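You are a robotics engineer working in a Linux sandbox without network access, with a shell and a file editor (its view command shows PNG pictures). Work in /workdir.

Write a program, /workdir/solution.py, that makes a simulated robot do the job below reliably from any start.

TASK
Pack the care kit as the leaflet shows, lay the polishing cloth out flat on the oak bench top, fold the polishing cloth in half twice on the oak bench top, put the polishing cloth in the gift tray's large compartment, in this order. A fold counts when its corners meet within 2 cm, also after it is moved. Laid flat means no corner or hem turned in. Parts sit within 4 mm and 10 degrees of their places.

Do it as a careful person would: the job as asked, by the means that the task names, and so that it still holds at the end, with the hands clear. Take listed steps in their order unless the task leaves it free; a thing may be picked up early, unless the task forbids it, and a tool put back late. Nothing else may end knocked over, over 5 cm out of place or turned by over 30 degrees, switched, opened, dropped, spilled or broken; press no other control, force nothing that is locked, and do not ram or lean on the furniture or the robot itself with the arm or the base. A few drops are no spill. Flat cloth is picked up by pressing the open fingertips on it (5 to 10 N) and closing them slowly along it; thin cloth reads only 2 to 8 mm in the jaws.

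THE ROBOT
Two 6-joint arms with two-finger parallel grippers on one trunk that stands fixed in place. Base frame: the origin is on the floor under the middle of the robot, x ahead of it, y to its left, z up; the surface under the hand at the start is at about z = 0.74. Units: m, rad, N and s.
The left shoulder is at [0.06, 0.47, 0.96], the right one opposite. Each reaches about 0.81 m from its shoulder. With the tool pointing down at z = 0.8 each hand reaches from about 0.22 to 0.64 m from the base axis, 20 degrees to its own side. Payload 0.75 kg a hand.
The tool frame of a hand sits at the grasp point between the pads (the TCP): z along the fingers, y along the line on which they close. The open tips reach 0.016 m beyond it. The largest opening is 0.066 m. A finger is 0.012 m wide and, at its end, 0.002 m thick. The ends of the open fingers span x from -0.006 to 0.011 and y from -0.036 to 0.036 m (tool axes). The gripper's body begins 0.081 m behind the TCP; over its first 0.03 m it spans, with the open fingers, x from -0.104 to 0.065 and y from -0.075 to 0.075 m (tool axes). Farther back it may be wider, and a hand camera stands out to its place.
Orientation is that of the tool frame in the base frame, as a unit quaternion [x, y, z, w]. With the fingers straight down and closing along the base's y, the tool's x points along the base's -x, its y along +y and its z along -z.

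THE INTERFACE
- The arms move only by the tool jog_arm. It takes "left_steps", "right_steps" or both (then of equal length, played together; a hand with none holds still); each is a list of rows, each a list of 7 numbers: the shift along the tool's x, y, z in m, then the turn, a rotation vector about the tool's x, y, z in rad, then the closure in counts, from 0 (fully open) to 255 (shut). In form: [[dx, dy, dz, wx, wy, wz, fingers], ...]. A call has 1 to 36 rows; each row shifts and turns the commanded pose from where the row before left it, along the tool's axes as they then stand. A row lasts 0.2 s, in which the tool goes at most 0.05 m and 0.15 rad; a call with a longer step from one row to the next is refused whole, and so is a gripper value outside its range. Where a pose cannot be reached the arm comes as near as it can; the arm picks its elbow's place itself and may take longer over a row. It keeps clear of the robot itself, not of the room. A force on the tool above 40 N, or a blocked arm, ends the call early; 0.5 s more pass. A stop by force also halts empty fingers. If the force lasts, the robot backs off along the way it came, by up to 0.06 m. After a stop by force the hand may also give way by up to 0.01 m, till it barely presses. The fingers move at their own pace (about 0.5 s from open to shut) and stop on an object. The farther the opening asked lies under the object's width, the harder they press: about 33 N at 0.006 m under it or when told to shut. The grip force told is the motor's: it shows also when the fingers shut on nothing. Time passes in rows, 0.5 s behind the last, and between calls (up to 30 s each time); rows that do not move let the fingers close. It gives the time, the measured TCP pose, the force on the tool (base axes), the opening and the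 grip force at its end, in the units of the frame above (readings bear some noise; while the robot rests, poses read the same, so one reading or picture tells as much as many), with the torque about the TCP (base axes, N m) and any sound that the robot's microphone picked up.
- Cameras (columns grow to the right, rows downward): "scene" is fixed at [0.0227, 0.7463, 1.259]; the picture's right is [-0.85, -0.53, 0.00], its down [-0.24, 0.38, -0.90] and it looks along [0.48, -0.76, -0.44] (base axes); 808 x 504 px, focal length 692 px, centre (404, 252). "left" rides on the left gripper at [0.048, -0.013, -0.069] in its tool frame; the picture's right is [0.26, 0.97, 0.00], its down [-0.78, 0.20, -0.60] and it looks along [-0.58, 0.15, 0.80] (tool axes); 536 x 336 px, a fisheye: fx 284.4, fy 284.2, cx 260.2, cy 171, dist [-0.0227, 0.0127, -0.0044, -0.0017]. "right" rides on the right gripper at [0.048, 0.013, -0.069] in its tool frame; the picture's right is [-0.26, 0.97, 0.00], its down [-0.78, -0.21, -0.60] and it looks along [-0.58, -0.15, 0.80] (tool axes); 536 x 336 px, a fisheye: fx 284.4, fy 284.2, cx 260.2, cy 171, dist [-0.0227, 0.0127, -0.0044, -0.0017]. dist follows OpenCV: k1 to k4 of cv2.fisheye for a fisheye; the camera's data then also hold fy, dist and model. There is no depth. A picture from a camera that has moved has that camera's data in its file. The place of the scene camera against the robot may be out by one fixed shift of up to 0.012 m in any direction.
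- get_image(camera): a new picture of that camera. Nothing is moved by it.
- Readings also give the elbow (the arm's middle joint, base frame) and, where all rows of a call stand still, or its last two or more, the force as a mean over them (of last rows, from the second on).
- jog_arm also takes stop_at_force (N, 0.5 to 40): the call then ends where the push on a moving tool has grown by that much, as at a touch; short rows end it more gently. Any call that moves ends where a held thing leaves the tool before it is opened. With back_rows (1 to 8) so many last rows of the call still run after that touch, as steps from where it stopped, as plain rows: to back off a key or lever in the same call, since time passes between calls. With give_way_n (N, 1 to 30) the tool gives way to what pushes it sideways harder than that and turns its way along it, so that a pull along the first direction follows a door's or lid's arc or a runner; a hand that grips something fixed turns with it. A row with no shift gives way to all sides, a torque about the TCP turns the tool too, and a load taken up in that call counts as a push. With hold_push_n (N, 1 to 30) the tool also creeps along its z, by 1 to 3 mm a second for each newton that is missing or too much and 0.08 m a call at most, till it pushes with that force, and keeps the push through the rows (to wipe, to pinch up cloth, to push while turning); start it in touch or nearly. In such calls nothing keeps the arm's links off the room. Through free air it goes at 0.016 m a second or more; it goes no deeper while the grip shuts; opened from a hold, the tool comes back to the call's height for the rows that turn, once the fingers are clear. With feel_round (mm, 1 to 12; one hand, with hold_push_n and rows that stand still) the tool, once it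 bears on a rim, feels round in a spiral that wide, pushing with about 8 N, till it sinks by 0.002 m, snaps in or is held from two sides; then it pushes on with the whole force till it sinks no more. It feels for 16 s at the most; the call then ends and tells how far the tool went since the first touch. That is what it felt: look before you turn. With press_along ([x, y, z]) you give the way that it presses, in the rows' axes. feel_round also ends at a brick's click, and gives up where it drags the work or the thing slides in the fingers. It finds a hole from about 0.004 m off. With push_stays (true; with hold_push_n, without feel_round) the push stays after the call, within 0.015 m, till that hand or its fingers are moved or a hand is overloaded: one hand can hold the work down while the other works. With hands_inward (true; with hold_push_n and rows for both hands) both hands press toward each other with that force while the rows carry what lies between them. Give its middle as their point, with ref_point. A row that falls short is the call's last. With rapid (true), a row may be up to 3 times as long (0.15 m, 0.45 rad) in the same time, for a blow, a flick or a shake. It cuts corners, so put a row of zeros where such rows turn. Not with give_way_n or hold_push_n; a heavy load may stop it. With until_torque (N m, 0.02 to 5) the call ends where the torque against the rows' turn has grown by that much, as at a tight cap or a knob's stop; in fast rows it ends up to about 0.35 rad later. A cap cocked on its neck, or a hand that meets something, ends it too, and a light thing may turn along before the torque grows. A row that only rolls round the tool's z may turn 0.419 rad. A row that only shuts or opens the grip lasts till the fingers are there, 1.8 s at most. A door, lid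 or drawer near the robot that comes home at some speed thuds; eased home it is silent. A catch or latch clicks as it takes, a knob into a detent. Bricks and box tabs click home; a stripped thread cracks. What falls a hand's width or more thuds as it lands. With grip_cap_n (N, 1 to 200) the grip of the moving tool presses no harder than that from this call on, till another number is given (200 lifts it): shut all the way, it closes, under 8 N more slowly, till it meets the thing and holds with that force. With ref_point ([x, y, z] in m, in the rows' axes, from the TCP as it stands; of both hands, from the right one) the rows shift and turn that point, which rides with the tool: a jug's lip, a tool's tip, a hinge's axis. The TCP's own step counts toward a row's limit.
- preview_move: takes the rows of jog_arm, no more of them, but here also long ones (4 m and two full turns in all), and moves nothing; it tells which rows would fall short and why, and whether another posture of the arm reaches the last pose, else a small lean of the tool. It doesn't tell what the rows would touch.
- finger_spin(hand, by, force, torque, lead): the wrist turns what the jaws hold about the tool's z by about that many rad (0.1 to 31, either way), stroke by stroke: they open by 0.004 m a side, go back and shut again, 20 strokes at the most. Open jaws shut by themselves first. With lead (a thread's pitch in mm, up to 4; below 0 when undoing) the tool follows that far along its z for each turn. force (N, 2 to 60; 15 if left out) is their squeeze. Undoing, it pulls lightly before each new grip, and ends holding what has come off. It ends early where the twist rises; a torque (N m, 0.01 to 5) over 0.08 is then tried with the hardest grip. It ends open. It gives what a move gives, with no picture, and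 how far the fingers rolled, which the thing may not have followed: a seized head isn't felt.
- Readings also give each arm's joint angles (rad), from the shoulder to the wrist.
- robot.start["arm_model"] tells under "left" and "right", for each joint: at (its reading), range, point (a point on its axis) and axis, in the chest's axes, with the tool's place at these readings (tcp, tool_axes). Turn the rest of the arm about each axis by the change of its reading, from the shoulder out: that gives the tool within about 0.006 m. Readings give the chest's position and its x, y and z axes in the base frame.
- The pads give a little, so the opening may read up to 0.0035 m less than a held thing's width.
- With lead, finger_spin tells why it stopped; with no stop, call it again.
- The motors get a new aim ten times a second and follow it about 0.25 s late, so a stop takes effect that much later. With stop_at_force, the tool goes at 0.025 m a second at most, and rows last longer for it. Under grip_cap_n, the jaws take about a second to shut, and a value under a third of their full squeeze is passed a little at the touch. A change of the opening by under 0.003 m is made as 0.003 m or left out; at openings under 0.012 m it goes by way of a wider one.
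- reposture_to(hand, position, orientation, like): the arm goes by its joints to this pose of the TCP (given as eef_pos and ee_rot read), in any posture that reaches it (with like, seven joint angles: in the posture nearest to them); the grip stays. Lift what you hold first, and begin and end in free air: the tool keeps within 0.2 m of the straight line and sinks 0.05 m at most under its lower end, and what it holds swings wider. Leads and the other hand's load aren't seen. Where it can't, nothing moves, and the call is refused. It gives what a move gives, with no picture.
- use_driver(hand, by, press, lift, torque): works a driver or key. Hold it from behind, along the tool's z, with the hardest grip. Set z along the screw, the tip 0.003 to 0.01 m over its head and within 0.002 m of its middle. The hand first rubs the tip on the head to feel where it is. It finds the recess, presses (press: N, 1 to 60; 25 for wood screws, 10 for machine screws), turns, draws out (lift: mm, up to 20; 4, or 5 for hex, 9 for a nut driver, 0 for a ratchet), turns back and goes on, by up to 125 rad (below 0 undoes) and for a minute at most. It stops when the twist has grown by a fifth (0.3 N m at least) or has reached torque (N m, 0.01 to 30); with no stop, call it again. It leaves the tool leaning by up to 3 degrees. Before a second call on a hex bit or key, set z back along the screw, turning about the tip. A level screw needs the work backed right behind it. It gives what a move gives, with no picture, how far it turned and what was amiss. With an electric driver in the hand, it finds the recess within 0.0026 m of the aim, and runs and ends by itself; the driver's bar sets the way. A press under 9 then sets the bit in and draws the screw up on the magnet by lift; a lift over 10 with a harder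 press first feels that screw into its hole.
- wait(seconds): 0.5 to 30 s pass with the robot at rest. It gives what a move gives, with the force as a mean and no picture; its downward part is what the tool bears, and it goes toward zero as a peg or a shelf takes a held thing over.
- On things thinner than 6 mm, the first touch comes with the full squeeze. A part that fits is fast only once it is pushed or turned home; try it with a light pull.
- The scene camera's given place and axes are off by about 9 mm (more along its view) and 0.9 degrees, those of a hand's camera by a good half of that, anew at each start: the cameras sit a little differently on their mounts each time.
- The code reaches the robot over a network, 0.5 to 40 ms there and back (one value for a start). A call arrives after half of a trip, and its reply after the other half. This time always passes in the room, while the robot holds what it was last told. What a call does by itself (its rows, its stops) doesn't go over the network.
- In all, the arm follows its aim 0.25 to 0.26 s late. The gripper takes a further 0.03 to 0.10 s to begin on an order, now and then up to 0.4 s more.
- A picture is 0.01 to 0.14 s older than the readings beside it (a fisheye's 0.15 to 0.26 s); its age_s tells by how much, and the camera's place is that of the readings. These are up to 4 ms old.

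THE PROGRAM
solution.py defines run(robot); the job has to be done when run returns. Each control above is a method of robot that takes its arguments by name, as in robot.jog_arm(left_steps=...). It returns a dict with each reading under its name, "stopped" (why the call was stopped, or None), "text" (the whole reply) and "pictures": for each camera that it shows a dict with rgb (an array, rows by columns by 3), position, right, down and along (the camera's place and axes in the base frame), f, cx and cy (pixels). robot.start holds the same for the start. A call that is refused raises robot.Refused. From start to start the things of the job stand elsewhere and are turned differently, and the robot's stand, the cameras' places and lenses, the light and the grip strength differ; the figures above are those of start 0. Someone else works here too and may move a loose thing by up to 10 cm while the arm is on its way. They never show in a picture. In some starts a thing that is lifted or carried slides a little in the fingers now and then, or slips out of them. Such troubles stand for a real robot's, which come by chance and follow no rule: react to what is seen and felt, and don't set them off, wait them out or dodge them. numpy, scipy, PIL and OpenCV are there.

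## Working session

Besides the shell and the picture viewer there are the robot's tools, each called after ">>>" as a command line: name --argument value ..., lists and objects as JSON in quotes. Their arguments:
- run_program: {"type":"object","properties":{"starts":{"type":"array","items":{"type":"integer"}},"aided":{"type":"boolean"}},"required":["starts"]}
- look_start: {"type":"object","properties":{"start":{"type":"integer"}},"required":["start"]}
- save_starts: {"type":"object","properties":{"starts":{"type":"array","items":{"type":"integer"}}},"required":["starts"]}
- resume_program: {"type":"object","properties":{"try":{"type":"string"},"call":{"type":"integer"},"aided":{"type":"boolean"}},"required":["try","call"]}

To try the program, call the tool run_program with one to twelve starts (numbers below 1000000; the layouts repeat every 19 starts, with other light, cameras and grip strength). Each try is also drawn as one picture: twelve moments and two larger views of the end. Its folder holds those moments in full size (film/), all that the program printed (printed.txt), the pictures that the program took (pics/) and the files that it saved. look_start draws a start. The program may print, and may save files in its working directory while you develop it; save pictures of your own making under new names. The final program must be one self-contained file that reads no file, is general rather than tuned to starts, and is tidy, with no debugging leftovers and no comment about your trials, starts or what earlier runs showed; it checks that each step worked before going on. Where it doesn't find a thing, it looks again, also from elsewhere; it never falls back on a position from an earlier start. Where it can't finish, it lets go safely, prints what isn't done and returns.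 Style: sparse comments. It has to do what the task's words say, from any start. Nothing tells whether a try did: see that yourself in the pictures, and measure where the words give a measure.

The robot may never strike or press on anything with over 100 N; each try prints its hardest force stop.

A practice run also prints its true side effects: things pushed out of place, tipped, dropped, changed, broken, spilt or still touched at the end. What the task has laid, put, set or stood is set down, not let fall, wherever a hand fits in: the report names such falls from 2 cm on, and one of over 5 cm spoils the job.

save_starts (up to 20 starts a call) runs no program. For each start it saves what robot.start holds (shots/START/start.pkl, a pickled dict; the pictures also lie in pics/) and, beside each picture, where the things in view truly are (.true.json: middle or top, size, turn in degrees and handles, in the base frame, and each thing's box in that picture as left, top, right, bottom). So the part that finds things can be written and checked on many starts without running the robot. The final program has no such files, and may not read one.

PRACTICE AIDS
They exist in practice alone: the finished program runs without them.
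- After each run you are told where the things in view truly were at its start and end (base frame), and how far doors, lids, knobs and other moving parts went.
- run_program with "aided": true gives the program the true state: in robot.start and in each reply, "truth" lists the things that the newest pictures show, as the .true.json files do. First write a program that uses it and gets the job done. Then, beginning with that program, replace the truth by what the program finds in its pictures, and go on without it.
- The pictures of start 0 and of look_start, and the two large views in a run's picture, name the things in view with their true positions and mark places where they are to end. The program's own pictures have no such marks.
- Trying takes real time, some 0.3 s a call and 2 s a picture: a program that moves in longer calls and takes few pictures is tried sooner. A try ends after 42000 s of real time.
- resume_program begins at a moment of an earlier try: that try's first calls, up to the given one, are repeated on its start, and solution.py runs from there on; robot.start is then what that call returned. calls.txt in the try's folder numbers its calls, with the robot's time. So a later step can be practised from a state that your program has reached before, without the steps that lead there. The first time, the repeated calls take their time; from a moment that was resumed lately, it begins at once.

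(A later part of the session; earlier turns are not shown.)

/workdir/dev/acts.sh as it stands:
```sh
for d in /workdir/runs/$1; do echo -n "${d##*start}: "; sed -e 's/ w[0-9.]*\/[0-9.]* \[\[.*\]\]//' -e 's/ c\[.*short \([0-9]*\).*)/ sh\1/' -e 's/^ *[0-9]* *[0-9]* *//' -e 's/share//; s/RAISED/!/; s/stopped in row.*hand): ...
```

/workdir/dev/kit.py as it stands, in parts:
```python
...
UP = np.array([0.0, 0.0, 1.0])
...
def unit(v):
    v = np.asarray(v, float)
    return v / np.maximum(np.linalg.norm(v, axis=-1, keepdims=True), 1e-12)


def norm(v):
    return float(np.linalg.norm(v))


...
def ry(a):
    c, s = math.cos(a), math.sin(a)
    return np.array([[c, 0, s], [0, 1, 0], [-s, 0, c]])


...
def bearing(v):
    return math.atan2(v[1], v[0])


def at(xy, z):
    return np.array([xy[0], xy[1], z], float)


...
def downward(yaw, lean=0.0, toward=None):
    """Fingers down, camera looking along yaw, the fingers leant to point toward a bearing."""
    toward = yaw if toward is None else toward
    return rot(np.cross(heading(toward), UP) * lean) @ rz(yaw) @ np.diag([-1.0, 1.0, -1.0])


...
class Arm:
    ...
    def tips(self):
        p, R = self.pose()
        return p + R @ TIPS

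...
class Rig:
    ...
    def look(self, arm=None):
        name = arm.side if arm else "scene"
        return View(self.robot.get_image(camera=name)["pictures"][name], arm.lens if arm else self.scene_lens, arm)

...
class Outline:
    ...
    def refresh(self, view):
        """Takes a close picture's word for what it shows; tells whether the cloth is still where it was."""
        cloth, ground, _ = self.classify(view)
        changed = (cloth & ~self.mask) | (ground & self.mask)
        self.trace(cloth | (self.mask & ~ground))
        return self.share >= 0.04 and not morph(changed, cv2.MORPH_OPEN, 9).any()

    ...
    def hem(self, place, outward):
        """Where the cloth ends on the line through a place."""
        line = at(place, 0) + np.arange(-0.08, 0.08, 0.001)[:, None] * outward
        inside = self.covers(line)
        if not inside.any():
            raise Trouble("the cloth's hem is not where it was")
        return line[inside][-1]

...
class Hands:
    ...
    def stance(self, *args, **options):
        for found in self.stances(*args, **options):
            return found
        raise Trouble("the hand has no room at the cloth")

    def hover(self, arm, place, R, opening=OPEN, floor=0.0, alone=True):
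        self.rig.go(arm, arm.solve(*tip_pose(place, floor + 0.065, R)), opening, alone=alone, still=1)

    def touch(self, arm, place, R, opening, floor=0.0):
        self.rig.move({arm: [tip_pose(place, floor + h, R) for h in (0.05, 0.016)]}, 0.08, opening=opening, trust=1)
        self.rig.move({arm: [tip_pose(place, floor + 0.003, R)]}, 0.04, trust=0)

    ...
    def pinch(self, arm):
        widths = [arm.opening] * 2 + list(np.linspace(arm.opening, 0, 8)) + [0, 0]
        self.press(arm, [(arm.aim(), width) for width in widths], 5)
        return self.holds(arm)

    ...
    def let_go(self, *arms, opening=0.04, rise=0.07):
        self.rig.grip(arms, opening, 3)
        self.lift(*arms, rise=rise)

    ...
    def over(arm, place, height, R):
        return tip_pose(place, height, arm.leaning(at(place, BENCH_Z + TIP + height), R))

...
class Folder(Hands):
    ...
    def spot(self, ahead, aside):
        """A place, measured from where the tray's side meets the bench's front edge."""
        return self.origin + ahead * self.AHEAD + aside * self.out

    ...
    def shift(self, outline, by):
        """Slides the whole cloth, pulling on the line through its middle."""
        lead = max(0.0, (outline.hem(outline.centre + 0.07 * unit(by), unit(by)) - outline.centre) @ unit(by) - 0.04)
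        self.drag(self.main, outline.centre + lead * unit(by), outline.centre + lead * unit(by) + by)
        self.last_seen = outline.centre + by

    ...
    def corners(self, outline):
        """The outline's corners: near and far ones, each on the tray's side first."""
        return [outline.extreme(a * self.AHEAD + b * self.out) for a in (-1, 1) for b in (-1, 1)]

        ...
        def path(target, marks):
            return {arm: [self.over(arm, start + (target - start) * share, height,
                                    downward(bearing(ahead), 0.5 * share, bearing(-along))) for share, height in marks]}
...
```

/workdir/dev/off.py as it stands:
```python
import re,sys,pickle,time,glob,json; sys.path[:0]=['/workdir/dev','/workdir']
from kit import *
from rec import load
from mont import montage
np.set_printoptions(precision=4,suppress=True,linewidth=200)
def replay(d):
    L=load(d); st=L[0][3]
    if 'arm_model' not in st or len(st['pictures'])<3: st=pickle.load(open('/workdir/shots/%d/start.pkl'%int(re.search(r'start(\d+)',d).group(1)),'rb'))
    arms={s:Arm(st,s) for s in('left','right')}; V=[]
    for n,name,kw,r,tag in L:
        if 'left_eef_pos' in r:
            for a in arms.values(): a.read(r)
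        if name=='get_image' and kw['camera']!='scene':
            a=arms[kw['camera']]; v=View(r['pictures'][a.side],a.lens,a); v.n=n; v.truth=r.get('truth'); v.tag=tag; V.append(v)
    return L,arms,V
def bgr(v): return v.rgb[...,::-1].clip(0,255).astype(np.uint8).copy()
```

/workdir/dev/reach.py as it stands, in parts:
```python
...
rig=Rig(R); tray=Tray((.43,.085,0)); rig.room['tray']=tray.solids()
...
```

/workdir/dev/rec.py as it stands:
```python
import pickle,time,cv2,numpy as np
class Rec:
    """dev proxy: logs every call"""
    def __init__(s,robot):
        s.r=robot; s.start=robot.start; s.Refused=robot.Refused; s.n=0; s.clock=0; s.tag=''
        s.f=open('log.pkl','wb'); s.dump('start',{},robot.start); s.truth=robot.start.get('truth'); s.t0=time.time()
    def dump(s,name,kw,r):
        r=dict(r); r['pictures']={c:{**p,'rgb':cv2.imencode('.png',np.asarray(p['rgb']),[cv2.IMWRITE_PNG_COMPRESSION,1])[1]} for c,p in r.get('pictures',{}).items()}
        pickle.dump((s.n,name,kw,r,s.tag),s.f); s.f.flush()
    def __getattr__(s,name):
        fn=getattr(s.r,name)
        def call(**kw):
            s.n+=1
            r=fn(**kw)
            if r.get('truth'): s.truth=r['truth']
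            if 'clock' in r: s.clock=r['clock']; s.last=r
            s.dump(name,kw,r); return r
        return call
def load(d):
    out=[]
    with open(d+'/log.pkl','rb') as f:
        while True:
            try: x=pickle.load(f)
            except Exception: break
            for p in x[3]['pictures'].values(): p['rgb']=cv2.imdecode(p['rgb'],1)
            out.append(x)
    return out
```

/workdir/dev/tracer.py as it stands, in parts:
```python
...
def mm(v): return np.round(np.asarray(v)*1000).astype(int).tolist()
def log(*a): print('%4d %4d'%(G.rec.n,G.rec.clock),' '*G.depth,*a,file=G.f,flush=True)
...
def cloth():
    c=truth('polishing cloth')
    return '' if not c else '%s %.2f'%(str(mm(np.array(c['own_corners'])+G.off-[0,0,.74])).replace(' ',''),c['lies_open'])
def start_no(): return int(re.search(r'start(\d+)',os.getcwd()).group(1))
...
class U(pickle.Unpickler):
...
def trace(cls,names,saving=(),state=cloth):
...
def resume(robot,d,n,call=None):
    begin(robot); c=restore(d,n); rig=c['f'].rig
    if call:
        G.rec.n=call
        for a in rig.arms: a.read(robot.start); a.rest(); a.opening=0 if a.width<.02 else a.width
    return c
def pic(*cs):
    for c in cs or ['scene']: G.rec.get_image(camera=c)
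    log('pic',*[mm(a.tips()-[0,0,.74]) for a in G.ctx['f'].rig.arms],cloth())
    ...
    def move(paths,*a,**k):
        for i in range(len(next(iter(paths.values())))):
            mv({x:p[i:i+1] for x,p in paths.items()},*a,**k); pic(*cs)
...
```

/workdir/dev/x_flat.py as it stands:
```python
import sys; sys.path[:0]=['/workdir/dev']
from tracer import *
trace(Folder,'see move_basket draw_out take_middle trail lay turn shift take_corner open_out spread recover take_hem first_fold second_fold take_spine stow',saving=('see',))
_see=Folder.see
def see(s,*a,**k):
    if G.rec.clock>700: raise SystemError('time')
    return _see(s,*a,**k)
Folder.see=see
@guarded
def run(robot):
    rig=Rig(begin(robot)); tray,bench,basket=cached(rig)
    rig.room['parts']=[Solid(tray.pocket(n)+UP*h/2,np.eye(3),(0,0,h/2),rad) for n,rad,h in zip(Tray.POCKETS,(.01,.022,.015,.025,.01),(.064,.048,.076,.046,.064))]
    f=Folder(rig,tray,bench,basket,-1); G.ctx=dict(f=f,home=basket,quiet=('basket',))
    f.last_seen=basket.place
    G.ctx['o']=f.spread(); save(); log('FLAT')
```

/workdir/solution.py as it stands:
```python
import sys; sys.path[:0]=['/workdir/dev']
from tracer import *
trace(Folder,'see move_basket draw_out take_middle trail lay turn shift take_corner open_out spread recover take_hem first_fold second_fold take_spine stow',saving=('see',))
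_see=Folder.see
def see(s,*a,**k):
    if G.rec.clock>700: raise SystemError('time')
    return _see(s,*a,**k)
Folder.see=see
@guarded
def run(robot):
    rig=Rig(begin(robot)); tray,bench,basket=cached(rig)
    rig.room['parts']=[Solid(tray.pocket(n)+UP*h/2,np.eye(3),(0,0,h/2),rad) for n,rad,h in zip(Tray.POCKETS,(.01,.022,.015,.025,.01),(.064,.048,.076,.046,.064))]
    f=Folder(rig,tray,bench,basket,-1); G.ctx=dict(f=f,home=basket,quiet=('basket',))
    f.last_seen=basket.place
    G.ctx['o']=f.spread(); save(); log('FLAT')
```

>>> run_program --starts '[1,2,3,6,7,10]' --aided true

```text
start 1: the program ran to its end; ended at 721 s after 535 calls; force stops 0; side effects: care basket was pushed out of place; picture: runs/053_start1/film.png
truly, at the start (base frame, m): silver dip jar middle [0.44, 0.313, 0.769], turned 39.0 degrees; gem wash bottle middle [0.545, 0.292, 0.786], turned 25.0 degrees; rouge stick middle [0.502, 0.267, 0.78], turned -91.0 degrees; polish stick middle [0.381, 0.28, 0.78], turned 82.0 degrees; buffing block middle [0.295, 0.286, 0.771], turned -71.0 degrees; polishing cloth middle [0.577, -0.387, 0.759], its own corners [[0.698, -0.346, 0.781], [0.531, -0.275, 0.745], [0.455, -0.415, 0.745], [0.626, -0.478, 0.747]], 41% lying open; oak bench top top [0.645, 0.085, 0.74], turned -90.0 degrees; gift tray's large compartment top [0.396, 0.085, 0.745], turned -90.0 degrees; gift tray middle [0.43, 0.085, 0.753], turned -90.0 degrees; care goods board middle [0.435, 0.267, 0.744], turned -91.0 degrees; small basket middle [0.574, -0.384, 0.77], turned -119.0 degrees
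truly, at the end (base frame, m): silver dip jar middle [0.44, 0.313, 0.769], turned 39.0 degrees; gem wash bottle middle [0.545, 0.292, 0.786], turned 25.0 degrees; rouge stick middle [0.502, 0.267, 0.78], turned -91.0 degrees; polish stick middle [0.381, 0.28, 0.78], turned 82.0 degrees; buffing block middle [0.295, 0.286, 0.771], turned -71.0 degrees; polishing cloth middle [0.579, -0.324, 0.769], its own corners [[0.449, -0.323, 0.741], [0.598, -0.204, 0.794], [0.637, -0.282, 0.748], [0.575, -0.258, 0.783]], 28% lying open; oak bench top top [0.645, 0.085, 0.74], turned -90.0 degrees; gift tray's large compartment top [0.396, 0.085, 0.745], turned -90.0 degrees; care goods board middle [0.435, 0.267, 0.744], turned -91.0 degrees; teal t-shirt middle [0.627, 0.63, 0.766], its own corners (two of the hem, then the upper outer ends) [[0.604, 0.685, 0.746], [0.651, 0.66, 0.742], [0.593, 0.621, 0.741], [0.773, 0.632, 0.747]], the middle of its top edge [0.665, 0.591, 0.742], 20% lying open; small basket middle [0.657, -0.344, 0.77], turned -111.0 degrees

start 2: the program ran to its end; ended at 707 s after 331 calls; force stops 0; side effects: care basket was pushed out of place; picture: runs/053_start2/film.png
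truly, at the start (base frame, m): silver dip jar middle [0.404, 0.24, 0.772], turned 163.0 degrees; gem wash bottle middle [0.562, 0.265, 0.786], turned -90.0 degrees; rouge stick middle [0.507, 0.265, 0.78], turned -90.0 degrees; polish stick middle [0.352, 0.351, 0.75], turned -180.0 degrees; buffing block middle [0.305, 0.242, 0.771], turned -4.0 degrees; polishing cloth middle [0.484, -0.341, 0.759], its own corners [[0.559, -0.238, 0.781], [0.382, -0.275, 0.745], [0.4, -0.434, 0.745], [0.576, -0.387, 0.747]], 41% lying open; oak bench top top [0.645, 0.085, 0.74], turned -90.0 degrees; gift tray's large compartment top [0.396, 0.085, 0.745], turned -90.0 degrees; gift tray middle [0.43, 0.085, 0.753], turned -90.0 degrees; care goods board middle [0.44, 0.265, 0.744], turned -90.0 degrees; small basket middle [0.48, -0.34, 0.77], turned -84.0 degrees
truly, at the end (base frame, m): silver dip jar middle [0.404, 0.24, 0.772], turned 163.0 degrees; gem wash bottle middle [0.562, 0.265, 0.786], turned -90.0 degrees; rouge stick middle [0.507, 0.265, 0.78], turned -90.0 degrees; polish stick middle [0.352, 0.351, 0.75], turned -180.0 degrees; buffing block middle [0.305, 0.242, 0.771], turned -4.0 degrees; polishing cloth middle [0.438, -0.433, 0.743], its own corners [[0.489, -0.241, 0.741], [0.398, -0.399, 0.741], [0.375, -0.616, 0.742], [0.542, -0.439, 0.742]], 86% lying open; oak bench top top [0.645, 0.085, 0.74], turned -90.0 degrees; gift tray's large compartment top [0.396, 0.085, 0.745], turned -90.0 degrees; small basket middle [0.718, -0.475, 0.77], turned -90.0 degrees; care goods board middle [0.44, 0.265, 0.744], turned -90.0 degrees; teal t-shirt middle [0.627, 0.63, 0.766], its own corners (two of the hem, then the upper outer ends) [[0.604, 0.685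, 0.746], [0.651, 0.66, 0.742], [0.593, 0.621, 0.741], [0.773, 0.632, 0.747]], the middle of its top edge [0.665, 0.591, 0.742], 20% lying open

start 3: the program ran to its end; ended at 729 s after 330 calls; force stops 0; side effects: care basket was pushed out of place; picture: runs/053_start3/film.png
truly, at the start (base frame, m): silver dip jar middle [0.446, 0.293, 0.772], turned 47.0 degrees; gem wash bottle middle [0.625, 0.213, 0.778], turned 59.0 degrees; rouge stick middle [0.556, 0.27, 0.78], turned -42.0 degrees; polish stick middle [0.342, 0.206, 0.77], turned -174.0 degrees; buffing block middle [0.355, 0.333, 0.751], turned 110.0 degrees; polishing cloth middle [0.482, -0.459, 0.759], its own corners [[0.591, -0.393, 0.781], [0.413, -0.36, 0.745], [0.369, -0.514, 0.745], [0.55, -0.537, 0.747]], 40% lying open; oak bench top top [0.645, 0.085, 0.74], turned -90.0 degrees; gift tray's large compartment top [0.396, 0.085, 0.745], turned -90.0 degrees; gift tray middle [0.43, 0.085, 0.753], turned -90.0 degrees; small basket middle [0.479, -0.457, 0.77], turned -106.0 degrees; teal t-shirt middle [0.627, 0.63, 0.766], its own corners (two of the hem, then the upper outer ends) [[0.604, 0.685, 0.746], [0.651, 0.66, 0.742], [0.593, 0.621, 0.741], [0.773, 0.632, 0.747]], the middle of its top edge [0.665, 0.591, 0.742], 20% lying open
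truly, at the end (base frame, m): silver dip jar middle [0.446, 0.293, 0.772], turned 47.0 degrees; gem wash bottle middle [0.625, 0.213, 0.778], turned 59.0 degrees; rouge stick middle [0.556, 0.27, 0.78], turned -42.0 degrees; polish stick middle [0.342, 0.206, 0.77], turned -174.0 degrees; buffing block middle [0.355, 0.333, 0.751], turned 110.0 degrees; polishing cloth middle [0.467, -0.155, 0.749], its own corners [[0.425, -0.026, 0.743], [0.377, -0.121, 0.742], [0.343, -0.248, 0.741], [0.597, -0.221, 0.741]], 51% lying open; oak bench top top [0.645, 0.085, 0.74], turned -90.0 degrees; gift tray's large compartment top [0.396, 0.085, 0.745], turned -90.0 degrees; gift tray middle [0.43, 0.085, 0.753], turned -90.0 degrees; care goods board middle [0.44, 0.265, 0.744], turned -90.0 degrees; care kit leaflet middle [0.779, 0.037, 0.873], turned -91.0 degrees; small basket middle [0.72, -0.478, 0.77], turned -90.0 degrees; teal t-shirt middle [0.627, 0.63, 0.766], its own corners (two of the hem, then the upper outer ends) [[0.604, 0.685, 0.746], [0.651, 0.66, 0.742], [0.593, 0.621, 0.741], [0.773, 0.632, 0.747]], the middle of its top edge [0.665, 0.591, 0.742], 20% lying open

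start 6: the program ran to its end; ended at 345 s after 168 calls; force stops 0; side effects: care basket was pushed out of place; picture: runs/053_start6/film.png
truly, at the start (base frame, m): silver dip jar middle [0.398, 0.268, 0.772], turned -91.0 degrees; gem wash bottle middle [0.582, 0.235, 0.757], turned -102.0 degrees; rouge stick middle [0.452, 0.318, 0.772], turned 114.0 degrees; polish stick middle [0.323, 0.208, 0.768], turned 129.0 degrees; buffing block middle [0.283, 0.32, 0.768], turned -52.0 degrees; polishing cloth middle [0.525, -0.379, 0.759], its own corners [[0.608, -0.282, 0.781], [0.429, -0.306, 0.745], [0.435, -0.466, 0.745], [0.614, -0.431, 0.747]], 40% lying open; oak bench top top [0.595, 0.085, 0.74], turned -90.0 degrees; gift tray's large compartment top [0.346, 0.085, 0.745], turned -90.0 degrees; gift tray middle [0.38, 0.085, 0.753], turned -90.0 degrees; care goods board middle [0.394, 0.268, 0.744], turned -91.0 degrees; care kit leaflet middle [0.736, 0.131, 0.873], turned -79.0 degrees; small basket middle [0.522, -0.378, 0.77], turned -88.0 degrees
truly, at the end (base frame, m): silver dip jar middle [0.398, 0.268, 0.772], turned -91.0 degrees; gem wash bottle middle [0.582, 0.235, 0.757], turned -102.0 degrees; rouge stick middle [0.452, 0.318, 0.772], turned 114.0 degrees; polish stick middle [0.323, 0.208, 0.768], turned 129.0 degrees; buffing block middle [0.283, 0.32, 0.768], turned -52.0 degrees; polishing cloth middle [0.364, -0.218, 0.742], its own corners [[0.494, -0.365, 0.741], [0.51, -0.099, 0.742], [0.233, -0.08, 0.741], [0.231, -0.34, 0.741]], 97% lying open; oak bench top top [0.595, 0.085, 0.74], turned -90.0 degrees; gift tray's large compartment top [0.346, 0.085, 0.745], turned -90.0 degrees; care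 goods board middle [0.394, 0.268, 0.744], turned -91.0 degrees; gift tray middle [0.38, 0.085, 0.753], turned -90.0 degrees; teal t-shirt middle [0.577, 0.63, 0.766], its own corners (two of the hem, then the upper outer ends) [[0.554, 0.685, 0.746], [0.601, 0.66, 0.742], [0.543, 0.621, 0.741], [0.723, 0.632, 0.747]], the middle of its top edge [0.615, 0.591, 0.742], 20% lying open

start 7: the program ran to its end; ended at 244 s after 111 calls; force stops 0; side effects: care basket was pushed out of place; picture: runs/053_start7/film.png
truly, at the start (base frame, m): silver dip jar middle [0.443, 0.265, 0.772], turned -90.0 degrees; gem wash bottle middle [0.558, 0.294, 0.786], turned 25.0 degrees; rouge stick middle [0.544, 0.214, 0.772], turned -174.0 degrees; polish stick middle [0.38, 0.206, 0.77], turned 6.0 degrees; buffing block middle [0.326, 0.265, 0.771], turned -90.0 degrees; polishing cloth middle [0.691, -0.315, 0.759], its own corners [[0.796, -0.241, 0.781], [0.616, -0.22, 0.745], [0.582, -0.377, 0.745], [0.764, -0.387, 0.747]], 40% lying open; oak bench top top [0.645, 0.085, 0.74], turned -90.0 degrees; gift tray's large compartment top [0.396, 0.085, 0.745], turned -90.0 degrees; teal t-shirt middle [0.627, 0.63, 0.766], its own corners (two of the hem, then the upper outer ends) [[0.604, 0.685, 0.746], [0.651, 0.66, 0.742], [0.593, 0.621, 0.741], [0.773, 0.632, 0.747]], the middle of its top edge [0.665, 0.591, 0.742], 20% lying open; gift tray middle [0.43, 0.085, 0.753], turned -90.0 degrees
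truly, at the end (base frame, m): silver dip jar middle [0.443, 0.265, 0.772], turned -90.0 degrees; gem wash bottle middle [0.558, 0.294, 0.786], turned 25.0 degrees; rouge stick middle [0.544, 0.214, 0.772], turned -174.0 degrees; polish stick middle [0.38, 0.206, 0.77], turned 6.0 degrees; buffing block middle [0.326, 0.265, 0.771], turned -90.0 degrees; polishing cloth middle [0.425, -0.214, 0.742], its own corners [[0.567, -0.356, 0.741], [0.561, -0.079, 0.745], [0.29, -0.08, 0.745], [0.293, -0.353, 0.745]], 99% lying open; oak bench top top [0.645, 0.085, 0.74], turned -90.0 degrees; gift tray's large compartment top [0.396, 0.085, 0.745], turned -90.0 degrees; gift tray middle [0.43, 0.085, 0.753], turned -90.0 degrees; care goods board middle [0.44, 0.265, 0.744], turned -90.0 degrees; teal t-shirt middle [0.627, 0.63, 0.766], its own corners (two of the hem, then the upper outer ends) [[0.604, 0.685, 0.746], [0.651, 0.66, 0.742], [0.593, 0.621, 0.741], [0.773, 0.632, 0.747]], the middle of its top edge [0.665, 0.591, 0.742], 20% lying open

start 10: the program ran to its end; ended at 716 s after 344 calls; force stops 0; side effects: care basket was pushed out of place; picture: runs/053_start10/film.png
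truly, at the start (base frame, m): silver dip jar middle [0.447, 0.243, 0.772], turned -78.0 degrees; gem wash bottle middle [0.627, 0.261, 0.756], turned 88.0 degrees; rouge stick middle [0.301, 0.342, 0.75], turned 0.0 degrees; polish stick middle [0.315, 0.206, 0.77], turned 113.0 degrees; buffing block middle [0.326, 0.265, 0.771], turned -90.0 degrees; polishing cloth middle [0.592, -0.406, 0.759], its own corners [[0.633, -0.285, 0.781], [0.475, -0.374, 0.745], [0.54, -0.52, 0.745], [0.694, -0.422, 0.747]], 40% lying open; oak bench top top [0.645, 0.085, 0.74], turned -90.0 degrees; gift tray's large compartment top [0.396, 0.085, 0.745], turned -90.0 degrees; care goods board middle [0.44, 0.265, 0.744], turned -90.0 degrees; gift tray middle [0.43, 0.085, 0.753], turned -90.0 degrees
truly, at the end (base frame, m): silver dip jar middle [0.447, 0.243, 0.772], turned -78.0 degrees; gem wash bottle middle [0.627, 0.261, 0.756], turned 88.0 degrees; rouge stick middle [0.301, 0.342, 0.75], turned 0.0 degrees; polish stick middle [0.315, 0.206, 0.77], turned 113.0 degrees; buffing block middle [0.326, 0.265, 0.771], turned -90.0 degrees; polishing cloth middle [0.445, -0.429, 0.743], its own corners [[0.424, -0.631, 0.741], [0.257, -0.416, 0.744], [0.457, -0.241, 0.741], [0.629, -0.444, 0.755]], 97% lying open; oak bench top top [0.645, 0.085, 0.74], turned -90.0 degrees; gift tray's large compartment top [0.396, 0.085, 0.745], turned -90.0 degrees; small basket middle [0.726, -0.474, 0.77], turned -89.0 degrees; care goods board middle [0.44, 0.265, 0.744], turned -90.0 degrees; teal t-shirt middle [0.627, 0.63, 0.766], its own corners (two of the hem, then the upper outer ends) [[0.604, 0.685, 0.746], [0.651, 0.66, 0.742], [0.593, 0.621, 0.741], [0.773, 0.632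, 0.747]], the middle of its top edge [0.665, 0.591, 0.742], 20% lying open
```

```bash
cd /workdir && sh dev/acts.sh '053_*' 50 | cut -c1-1500
```

```text
1: see@0 0.44 sh71 0.41;move_basket@7 0.41;draw_out@7 0.37;see@26 0.41 sh78 0.37;move_basket@32 ! Trouble('the basket is nowhere to;recover@52 0.37;see@52 0.41 sh77 0.37;move_basket@59 ! Trouble('the basket is nowhere to;recover@79 0.37;see@79 0.41 sh78 0.37;take_middle@86 0.37;trail@90 0.31;see@95 0.34 sh122 0.31;move_basket@101 ! Trouble('the basket is nowhere t;recover@121 0.31;see@121 0.34 sh123 0.31;move_basket@128 ! Trouble('the basket is nowhere t;recover@148 0.31;see@148 0.34 sh128 0.31;take_middle@155 0.30;trail@159 0.30;see@164 0.29 sh119 0.30;move_basket@170 ! Trouble('the basket is nowhere t;recover@190 0.30;see@190 0.28 sh116 0.30;move_basket@197 ! Trouble('the basket is nowhere t;recover@217 0.30;see@217 0.29 sh118 0.30;take_middle@224 0.26;trail@228 0.38;see@233 0.40 sh107 0.38;move_basket@239 ! Trouble('the basket is nowhere t;recover@259 0.38;see@259 0.39 sh102 0.38;move_basket@266 ! Trouble('the basket is nowhere t;recover@286 0.38;see@286 0.39 sh102 0.38;take_middle@293 0.37;trail@297 0.39;see@302 0.40 sh114 0.39;move_basket@308 ! Trouble('the basket is nowhere t;recover@328 0.39;see@328 0.40 sh119 0.39;move_basket@335 ! Trouble('the basket is nowhere t;recover@355 0.39;see@355 0.40 sh119 0.39;take_middle@362 0.33;trail@366 0.35;see@371 0.35 sh109 0.35;move_basket@377 ! Trouble('the basket is nowhere t;recover@397 0.35;see@397 0.35 sh119 0.35;move_basket@404 ! Trouble('the basket is nowhere t;recover@424 0.35;see@424 0.35 sh121 0.35;take_middle@431 0.29;tra
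10: see@0 0.45 sh75 0.40;move_basket@7 0.41;draw_out@7 0.52;see@26 0.47 sh100 0.52;move_basket@32 0.52;see@44 0.48 sh100 0.52;turn@50 0.52;see@55 0.49 sh110 0.52;turn@61 0.54;see@66 0.51 sh101 0.54;turn@72 0.54;see@77 0.51 sh100 0.54;take_hem@83 left 0.54;take_hem@89 right 0.52;lay@94 0.82;see@98 0.79 sh41 0.82;shift@107 0.85;see@112 0.80 sh37 0.85;shift@120 0.84;see@125 0.81 sh30 0.84;turn@131 0.58;see@137 0.54 sh108 0.58;turn@143 0.58;see@148 0.54 sh91 0.58;turn@154 0.49;see@159 0.45 sh95 0.49;take_hem@165 right 0.51;trail@170 0.47;see@175 0.43 sh115 0.47;take_hem@181 right 0.44;trail@186 0.47;see@191 0.45 sh98 0.47;take_hem@197 right 0.47;trail@202 0.44;see@207 0.41 sh129 0.44;turn@213 0.48;see@218 0.45 sh117 0.48;take_hem@224 left 0.46;take_hem@230 right 0.42;lay@236 0.57;see@240 0.53 sh124 0.57;shift@247 0.76;see@252 0.72 sh81 0.76;shift@260 0.79;see@265 0.76 sh44 0.79;shift@271 0.93;see@276 0.88 sh34 0.93;shift@284 0.89;see@289 0.84 sh23 0.89;shift@295 0.87;see@300 0.82 sh33 0.87;shift@306 0.97;see@311 0.91 sh15 0.97;shift@317 0.93;see@322 0.88 sh21 0.93;shift@328 0.91;see@333 0.85 sh24 0.91;shift@339 0.97;spread@0 ! SystemError('time');EXC SystemError('time') [('run', 15), ('spread', 2;
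2: see@0 0.44 sh75 0.41;move_basket@7 0.42;draw_out@7 0.52;see@26 0.48 sh91 0.52;move_basket@32 0.52;see@44 0.48 sh93 0.52;turn@50 0.52;see@55 0.50 sh99 0.52;turn@61 0.54;see@66 0.51 sh98 0.54;take_hem@72 right 0.52;trail@77 0.44;see@82 0.40 sh101 0.44;take_hem@88 right 0.45;trail@93 0.50;see@98 0.48 sh109 0.50;take_hem@104 right 0.51;trail@109 0.52;see@114 0.49 sh113 0.52;turn@120 0.50;see@125 0.46 sh111 0.50;take_hem@131 left 0.49;take_hem@137 right 0.48;lay@142 0.78;see@146 0.75 sh100 0.78;shift@155 0.91;see@160 0.87 sh55 0.91;shift@166 0.93;see@171 0.87 sh62 0.93;shift@175 0.93;see@180 0.88 sh56 0.93;turn@186 0.69;see@191 0.64 sh93 0.69;turn@197 0.67;see@202 0.63 sh67 0.67;turn@208 0.62;see@213 0.59 sh74 0.62;turn@219 0.64;see@224 0.61 sh84 0.64;take_hem@230 right 0.63;trail@235 0.52;see@240 0.49 sh94 0.52;turn@246 0.50;see@251 0.47 sh90 0.50;turn@257 0.55;see@262 0.52 sh83 0.55;take_hem@268 left 0.56;take_hem@274 right 0.57;lay@280 0.68;see@284 0.64 sh103 0.68;shift@293 0.80;see@298 0.76 sh82 0.80;shift@304 0.86;see@309 0.80 sh93 0.86;shift@315 0.88;see@320 0.83 sh88 0.88;shift@326 0.86;spread@0 ! SystemError('time');EXC SystemError('time') [('run', 15), ('spread', 2;
3: near left walls -6;see@0 0.45 sh80 0.40;move_basket@7 0.41;draw_out@7 0.45;see@26 0.42 sh102 0.45;stopped an arm has not got to its goal;stopped an arm has not got to its goal;move_basket@32 ! Stopped('an arm has not got to it;recover@35 0.45;see@35 0.42 sh102 0.45;move_basket@42 0.45;see@54 0.42 sh102 0.45;take_hem@60 right 0.45;trail@65 0.51;see@70 0.46 sh96 0.51;shift@76 0.50;see@81 0.45 sh94 0.50;take_hem@87 right 0.48;trail@99 0.32;see@104 0.29 sh121 0.32;take_hem@110 right 0.32;trail@115 0.34;see@120 0.31 sh117 0.34;take_hem@126 right 0.33;trail@131 0.36;see@136 0.33 sh100 0.36;take_hem@142 right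 0.35;trail@147 0.54;see@152 0.50 sh99 0.54;take_hem@158 right 0.55;trail@163 0.51;see@168 0.47 sh123 0.51;take_hem@174 right 0.47;trail@179 0.42;see@184 0.39 sh100 0.42;take_hem@190 right 0.40;trail@195 0.41;see@200 0.38 sh100 0.41;take_hem@206 right 0.40;trail@211 0.36;see@216 0.34 sh110 0.36;take_hem@222 right 0.34;trail@227 0.38;see@232 0.36 sh111 0.38;take_hem@238 right 0.38;trail@243 0.45;see@248 0.41 sh120 0.45;turn@254 0.46;see@259 0.43 sh115 0.46;take_hem@265 left 0.41;take_hem@271 right 0.40;lay@276 0.91;see@280 0.86 sh29 0.91;shift@289 0.95;see@294 0.91 sh23 0.95;shift@300 0.96;see@305 0.89 sh19 0.96;shift@313 0.96;see@318 0.91 sh18 0.96;turn@324 0.51;open_out@324 ! SystemError('time');spread@0 ! SystemError('time');EXC SystemError('time') [('run', 15), ('spread', 2;
6: see@0 0.45 sh73 0.40;move_basket@7 0.42;draw_out@7 0.48;see@26 0.44 sh115 0.48;move_basket@32 0.48;see@44 0.44 sh114 0.48;turn@50 0.47;see@55 0.43 sh110 0.47;take_hem@61 left 0.46;take_hem@67 right 0.44;lay@73 0.72;see@77 0.69 sh73 0.72;shift@84 0.73;see@89 0.69 sh77 0.73;shift@95 0.72;see@100 0.69 sh70 0.72;shift@104 0.84;see@109 0.80 sh83 0.84;shift@115 0.83;see@120 0.79 sh86 0.83;shift@124 0.92;see@129 0.87 sh42 0.92;shift@135 0.93;see@140 0.87 sh47 0.93;shift@144 0.98;see@149 0.93 sh16 0.98;turn@155 0.97;see@160 0.92 sh18 0.97;spread@0 0.92 sh18 0.97;FLAT;
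7: near left walls -2;see@0 0.48 sh72 0.40;move_basket@7 0.42;draw_out@7 0.51;see@28 0.47 sh98 0.51;move_basket@34 0.51;see@48 0.47 sh106 0.51;turn@54 0.49;see@59 0.47 sh129 0.49;turn@65 0.52;see@70 0.49 sh136 0.52;take_hem@76 left 0.52;take_hem@82 right 0.51;lay@87 0.95;see@91 0.89 sh17 0.95;shift@100 0.99;see@105 0.93 sh10 0.99;spread@0 0.93 sh10 0.99;FLAT;
```

```bash
cd /workdir && python3 dev/sees.py 6 '053_1:26:1' '053_3:26:1' '053_2:26:1' '053_2:55:2' '053_6:26:1' '053_10:26,77,98,112,125,137:1' '053_2:146:5' '053_3:280:1' '053_3:294:3' '053_10:289,311,333:1' && echo ok
```

```text
ok
```

View /workdir/tmp/m.png

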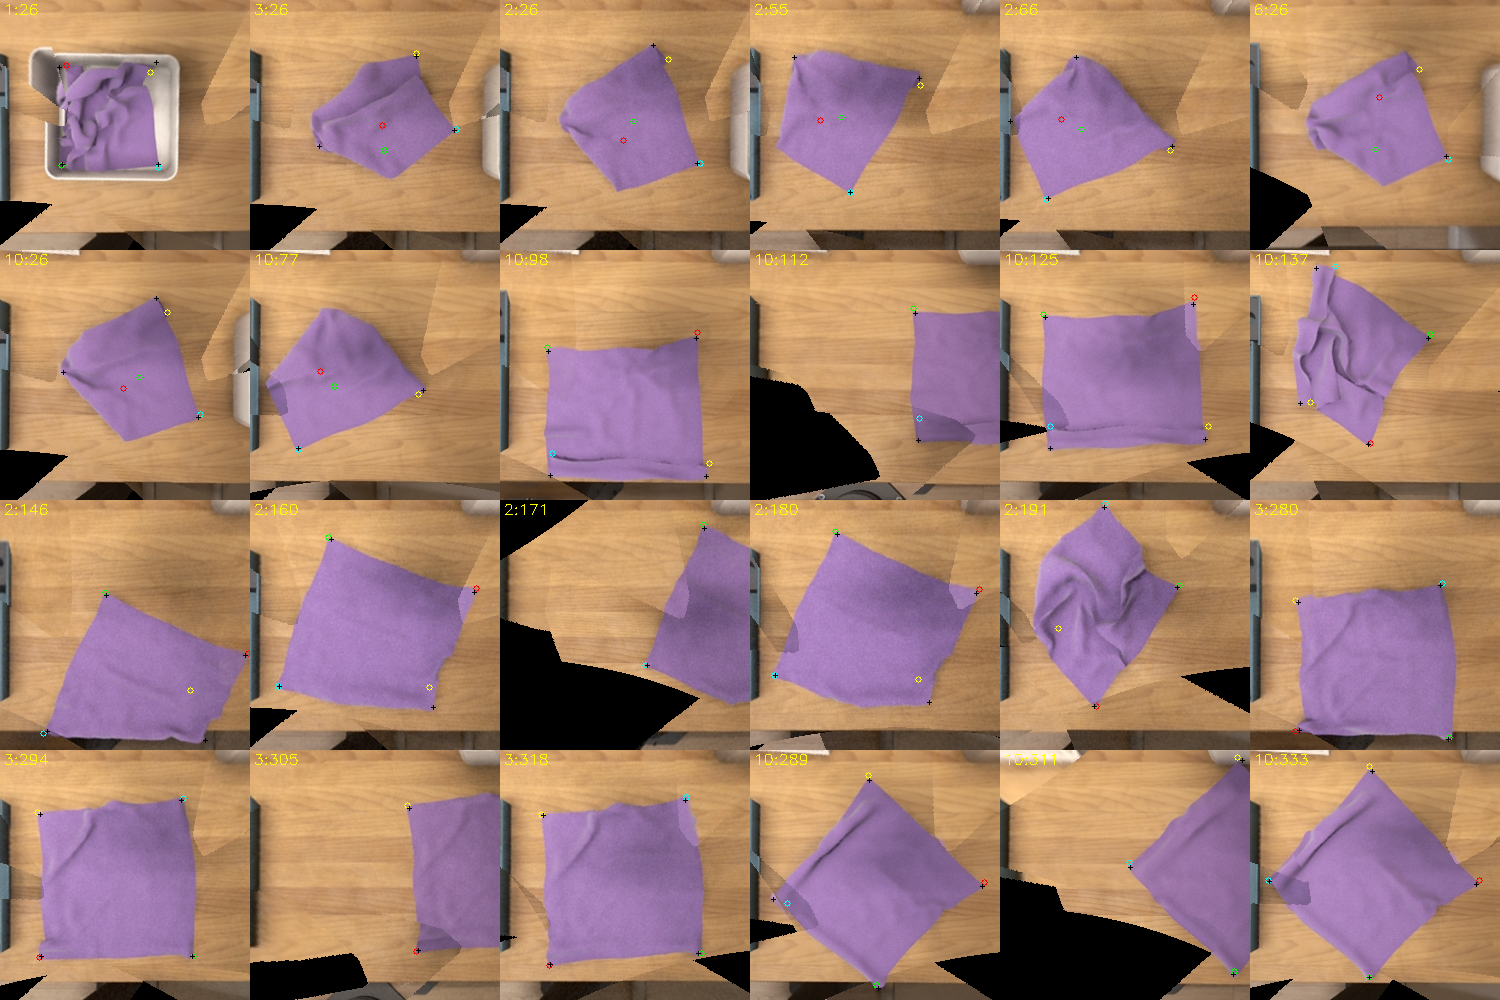

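```bash
cd /workdir
cat > dev/x_mid.py <<'E'
import sys; sys.path[:0]=['/workdir/dev']
from tracer import *
trace(Folder,'see',saving=('see',))
FLAT={7:('053_start7',111),6:('053_start6',168),0:('045_start0',114),12:('045_start12',303)}
def across(f,arm,o,place,axis,yaw,opening,alone=True):
    def mid(): return (o.hem(place+.13*axis,axis)+o.hem(place-.13*axis,-axis))/2
    _,R=f.stance(arm,[mid()],[yaw],opening)
    f.hover(arm,mid(),R,opening,alone=alone); a=mid(); o.refresh(f.rig.look(arm)); log('mid',mm(a),mm(mid()),R[:,2].round(2),cloth())
    f.touch(arm,mid(),R,opening); ok=f.pinch(arm); o.refresh(f.rig.look(arm)); log('pinched',arm.width,mm(arm.tips()),mm(mid()),cloth())
    return R
@guarded
def run(robot):
    c=resume(robot,*FLAT[start_no()]); f=c['f']; rig=f.rig; L,Rr=f.helper,f.main
    o=f.see(); by=f.spot(.15,.17)-o.centre
    if norm(by)>.012: f.shift(o,by); o=f.see()
    n0,n1,f0,f1=f.corners(o); ahead=unit(f0+f1-n0-n1); aside=np.cross(ahead,UP)
    P={L:(n0+f0)/2+.045*aside,Rr:(n1+f1)/2-.045*aside}; Y={L:bearing(aside),Rr:bearing(-aside)}
    for a in P: across(f,a,o,P[a],ahead,Y[a],.045,a is L)
    T={a:at(a.tips(),0) for a in P}; x0=T[L][0]-f.origin[0]
    def go(*marks,**k):
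        rig.move({a:[f.over(a,T[a]+[x-x0,0,0],h,ry(l)@downward(Y[a])) for x,h,l in marks] for a in P},.1,**k); pic('scene','right')
    go((x0,.08,0),(.19,.17,0),still=5)
    go((.185,.135,0),(.14,.09,0)); go((.09,.04,.1)); go((.05,.02,.2),(.025,.012,.2))
    f.let_go(L,Rr); pic('scene','right'); f.last_seen=f.spot(.08,.17)
    o=f.see(.3)
    n0,n1,f0,f1=f.corners(o); along=unit(n1+f1-n0-f0); ahead=np.cross(UP,along)
    R=across(f,Rr,o,o.centre+.02*ahead,along,bearing(ahead),.06); t=at(Rr.tips(),0)
    def go(*marks,**k):
        rig.move({Rr:[f.over(Rr,t+s*along+.04*ahead*(h!=.081),h,R) for s,h in marks]},.1,**k); pic('scene','right')
    go((0,.081),(.12,.17),still=5)
    go((.115,.13),(.07,.085)); go((.02,.04)); go((-.02,.022),(-.04,.015))
    f.let_go(Rr); pic('scene','right'); f.see(.25)
E
cp dev/x_mid.py solution.py; cat dev/show.py
```

```text
"""show.py run cols scale n n n ... : pictures of calls"""
from off import *
L=load('/workdir/runs/'+sys.argv[1]); N=list(map(int,sys.argv[4:])); ims=[];lab=[]
for n,name,kw,r,tag in L:
    if n in N:
        for c,p in r['pictures'].items(): ims.append(p['rgb'][...,::-1].copy()); lab.append('%d %s'%(n,c))
        if not r['pictures']: print(n,name,{k:v for k,v in kw.items() if 'steps' not in k},r['stopped'],r['left_eef_pos'],r['left_joint angles'],r['left_ft_force'],r['right_eef_pos'],r['right_joint angles'],r['right_ft_force'],r['text'].split('chest axes')[-1][55:400])
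if ims: montage(ims,'/workdir/tmp/m.png',int(sys.argv[2]),float(sys.argv[3]),lab)
```

>>> resume_program --try "053_start7" --call 111 --aided true

```text
start 7: the program ran to its end; ended at 363 s after 81 calls; force stops 0; side effects: care basket was pushed out of place; picture: runs/054_start7/film.png
truly, at the start (base frame, m): silver dip jar middle [0.443, 0.265, 0.772], turned -90.0 degrees; gem wash bottle middle [0.558, 0.294, 0.786], turned 25.0 degrees; rouge stick middle [0.544, 0.214, 0.772], turned -174.0 degrees; polish stick middle [0.38, 0.206, 0.77], turned 6.0 degrees; buffing block middle [0.326, 0.265, 0.771], turned -90.0 degrees; polishing cloth middle [0.691, -0.315, 0.759], its own corners [[0.796, -0.241, 0.781], [0.616, -0.22, 0.745], [0.582, -0.377, 0.745], [0.764, -0.387, 0.747]], 40% lying open; oak bench top top [0.645, 0.085, 0.74], turned -90.0 degrees; gift tray's large compartment top [0.396, 0.085, 0.745], turned -90.0 degrees; teal t-shirt middle [0.627, 0.63, 0.766], its own corners (two of the hem, then the upper outer ends) [[0.604, 0.685, 0.746], [0.651, 0.66, 0.742], [0.593, 0.621, 0.741], [0.773, 0.632, 0.747]], the middle of its top edge [0.665, 0.591, 0.742], 20% lying open; gift tray middle [0.43, 0.085, 0.753], turned -90.0 degrees
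truly, at the end (base frame, m): silver dip jar middle [0.443, 0.265, 0.772], turned -90.0 degrees; gem wash bottle middle [0.558, 0.294, 0.786], turned 25.0 degrees; rouge stick middle [0.544, 0.214, 0.772], turned -174.0 degrees; polish stick middle [0.38, 0.206, 0.77], turned 6.0 degrees; buffing block middle [0.326, 0.265, 0.771], turned -90.0 degrees; polishing cloth middle [0.388, -0.201, 0.749], its own corners [[0.479, -0.269, 0.741], [0.47, -0.198, 0.741], [0.452, -0.249, 0.742], [0.45, -0.271, 0.741]], 29% lying open; oak bench top top [0.645, 0.085, 0.74], turned -90.0 degrees; gift tray's large compartment top [0.396, 0.085, 0.745], turned -90.0 degrees; gift tray middle [0.43, 0.085, 0.753], turned -90.0 degrees; care goods board middle [0.44, 0.265, 0.744], turned -90.0 degrees
```

```bash
cd /workdir && cut -c1-230 runs/054_start7/log.txt | sed 's/(.*)//' ; N=$(grep ' pic ' runs/054_start7/log.txt | awk '{print $1-1, $1}' | tr '\n' ' '); python3 dev/show.py 054_start7 5 0.55 $N
```

```text
 117  254  see@111  share 0.93 c[428, -215] short 9  w40.0/66.0 [[570,-357,1],[564,-80,5],[293,-81,5],[296,-354,5]] 0.99
 128  273  see@122  share 0.92 c[411, -199] short 13  w40.0/66.0 [[555,-339,1],[547,-67,5],[275,-65,5],[282,-341,6]] 0.98
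 131  281  mid [412, -113, 0] [412, -113, 0] [ 0.01 -0.64 -0.76] [[555,-339,1],[547,-67,5],[275,-65,5],[282,-341,6]] 0.98
 135  288  pinched 0.0019 [413, -118, 751] [412, -113, 0] [[557,-334,1],[524,-58,5],[311,-54,5],[278,-330,3]] 0.89
 137  292  mid [415, -293, 0] [416, -293, 0] [ 0.  0. -1.] [[557,-334,1],[524,-58,5],[311,-54,5],[278,-330,3]] 0.89
 141  303  pinched 0.005 [419, -292, 744] [424, -292, 0] [[542,-341,1],[528,-63,5],[308,-60,5],[300,-336,3]] 0.84
 144  307  pic [446, -116, 159] [450, -292, 169] [[456,-353,40],[458,-78,23],[439,-62,48],[442,-336,48]] 0.11
 147  309  pic [396, -114, 88] [402, -293, 90] [[453,-347,1],[453,-72,5],[406,-55,1],[435,-331,1]] 0.27
 147  309    arms apart -2
 150  311  pic [346, -116, 40] [355, -294, 41] [[453,-345,1],[453,-72,4],[413,-55,1],[435,-331,1]] 0.42
 150  311    arms apart -18
 153  313  pic [285, -119, 21] [288, -296, 11] [[411,-345,1],[408,-70,4],[368,-55,1],[392,-330,1]] 0.48
 154  314    arms apart -18
 157  316  pic [283, -119, 88] [286, -297, 78] [[412,-345,1],[408,-71,4],[369,-55,1],[392,-330,1]] 0.51
 157  316     arms apart -18
 164  327  see@157  share 0.48 c[337, -201] short 77  w40.0/66.0 [[412,-345,1],[408,-71,4],[369,-55,1],[392,-330,1]] 0.51
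 166  330  mid [357, -198, 0] [357, -198, 0] [ 0.  0. -1.] [[412,-345,1],[408,-71,4],[369,-55,1],[392,-330,1]] 0.51
 170  341  pinched 0.005 [357, -197, 745] [357, -198, 0] [[427,-313,1],[427,-112,3],[394,-89,1],[406,-303,1]] 0.42
 173  346  pic [320, 419, 274] [399, -317, 169] [[482,-349,62],[483,-305,100],[447,-315,61],[455,-331,54]] 0.13
 176  348  pic [320, 419, 274] [399, -267, 84] [[477,-308,1],[475,-237,14],[449,-284,1],[449,-305,1]] 0.20
 179  350  pic [320, 419, 274] [397, -217, 40] [[478,-314,1],[482,-209,1],[450,-286,1],[452,-306,1]] 0.29
 182  351  pic [320, 419, 274] [397, -157, 14] [[482,-264,1],[473,-199,1],[455,-247,2],[453,-268,1]] 0.27
 186  354  pic [320, 419, 274] [396, -156, 82] [[482,-270,1],[473,-199,1],[455,-250,2],[453,-272,1]] 0.29
 192  362  see@186  share 0.28 c[393, -210] short 107  w40.0/66.0 [[482,-270,1],[473,-199,1],[455,-250,2]
```

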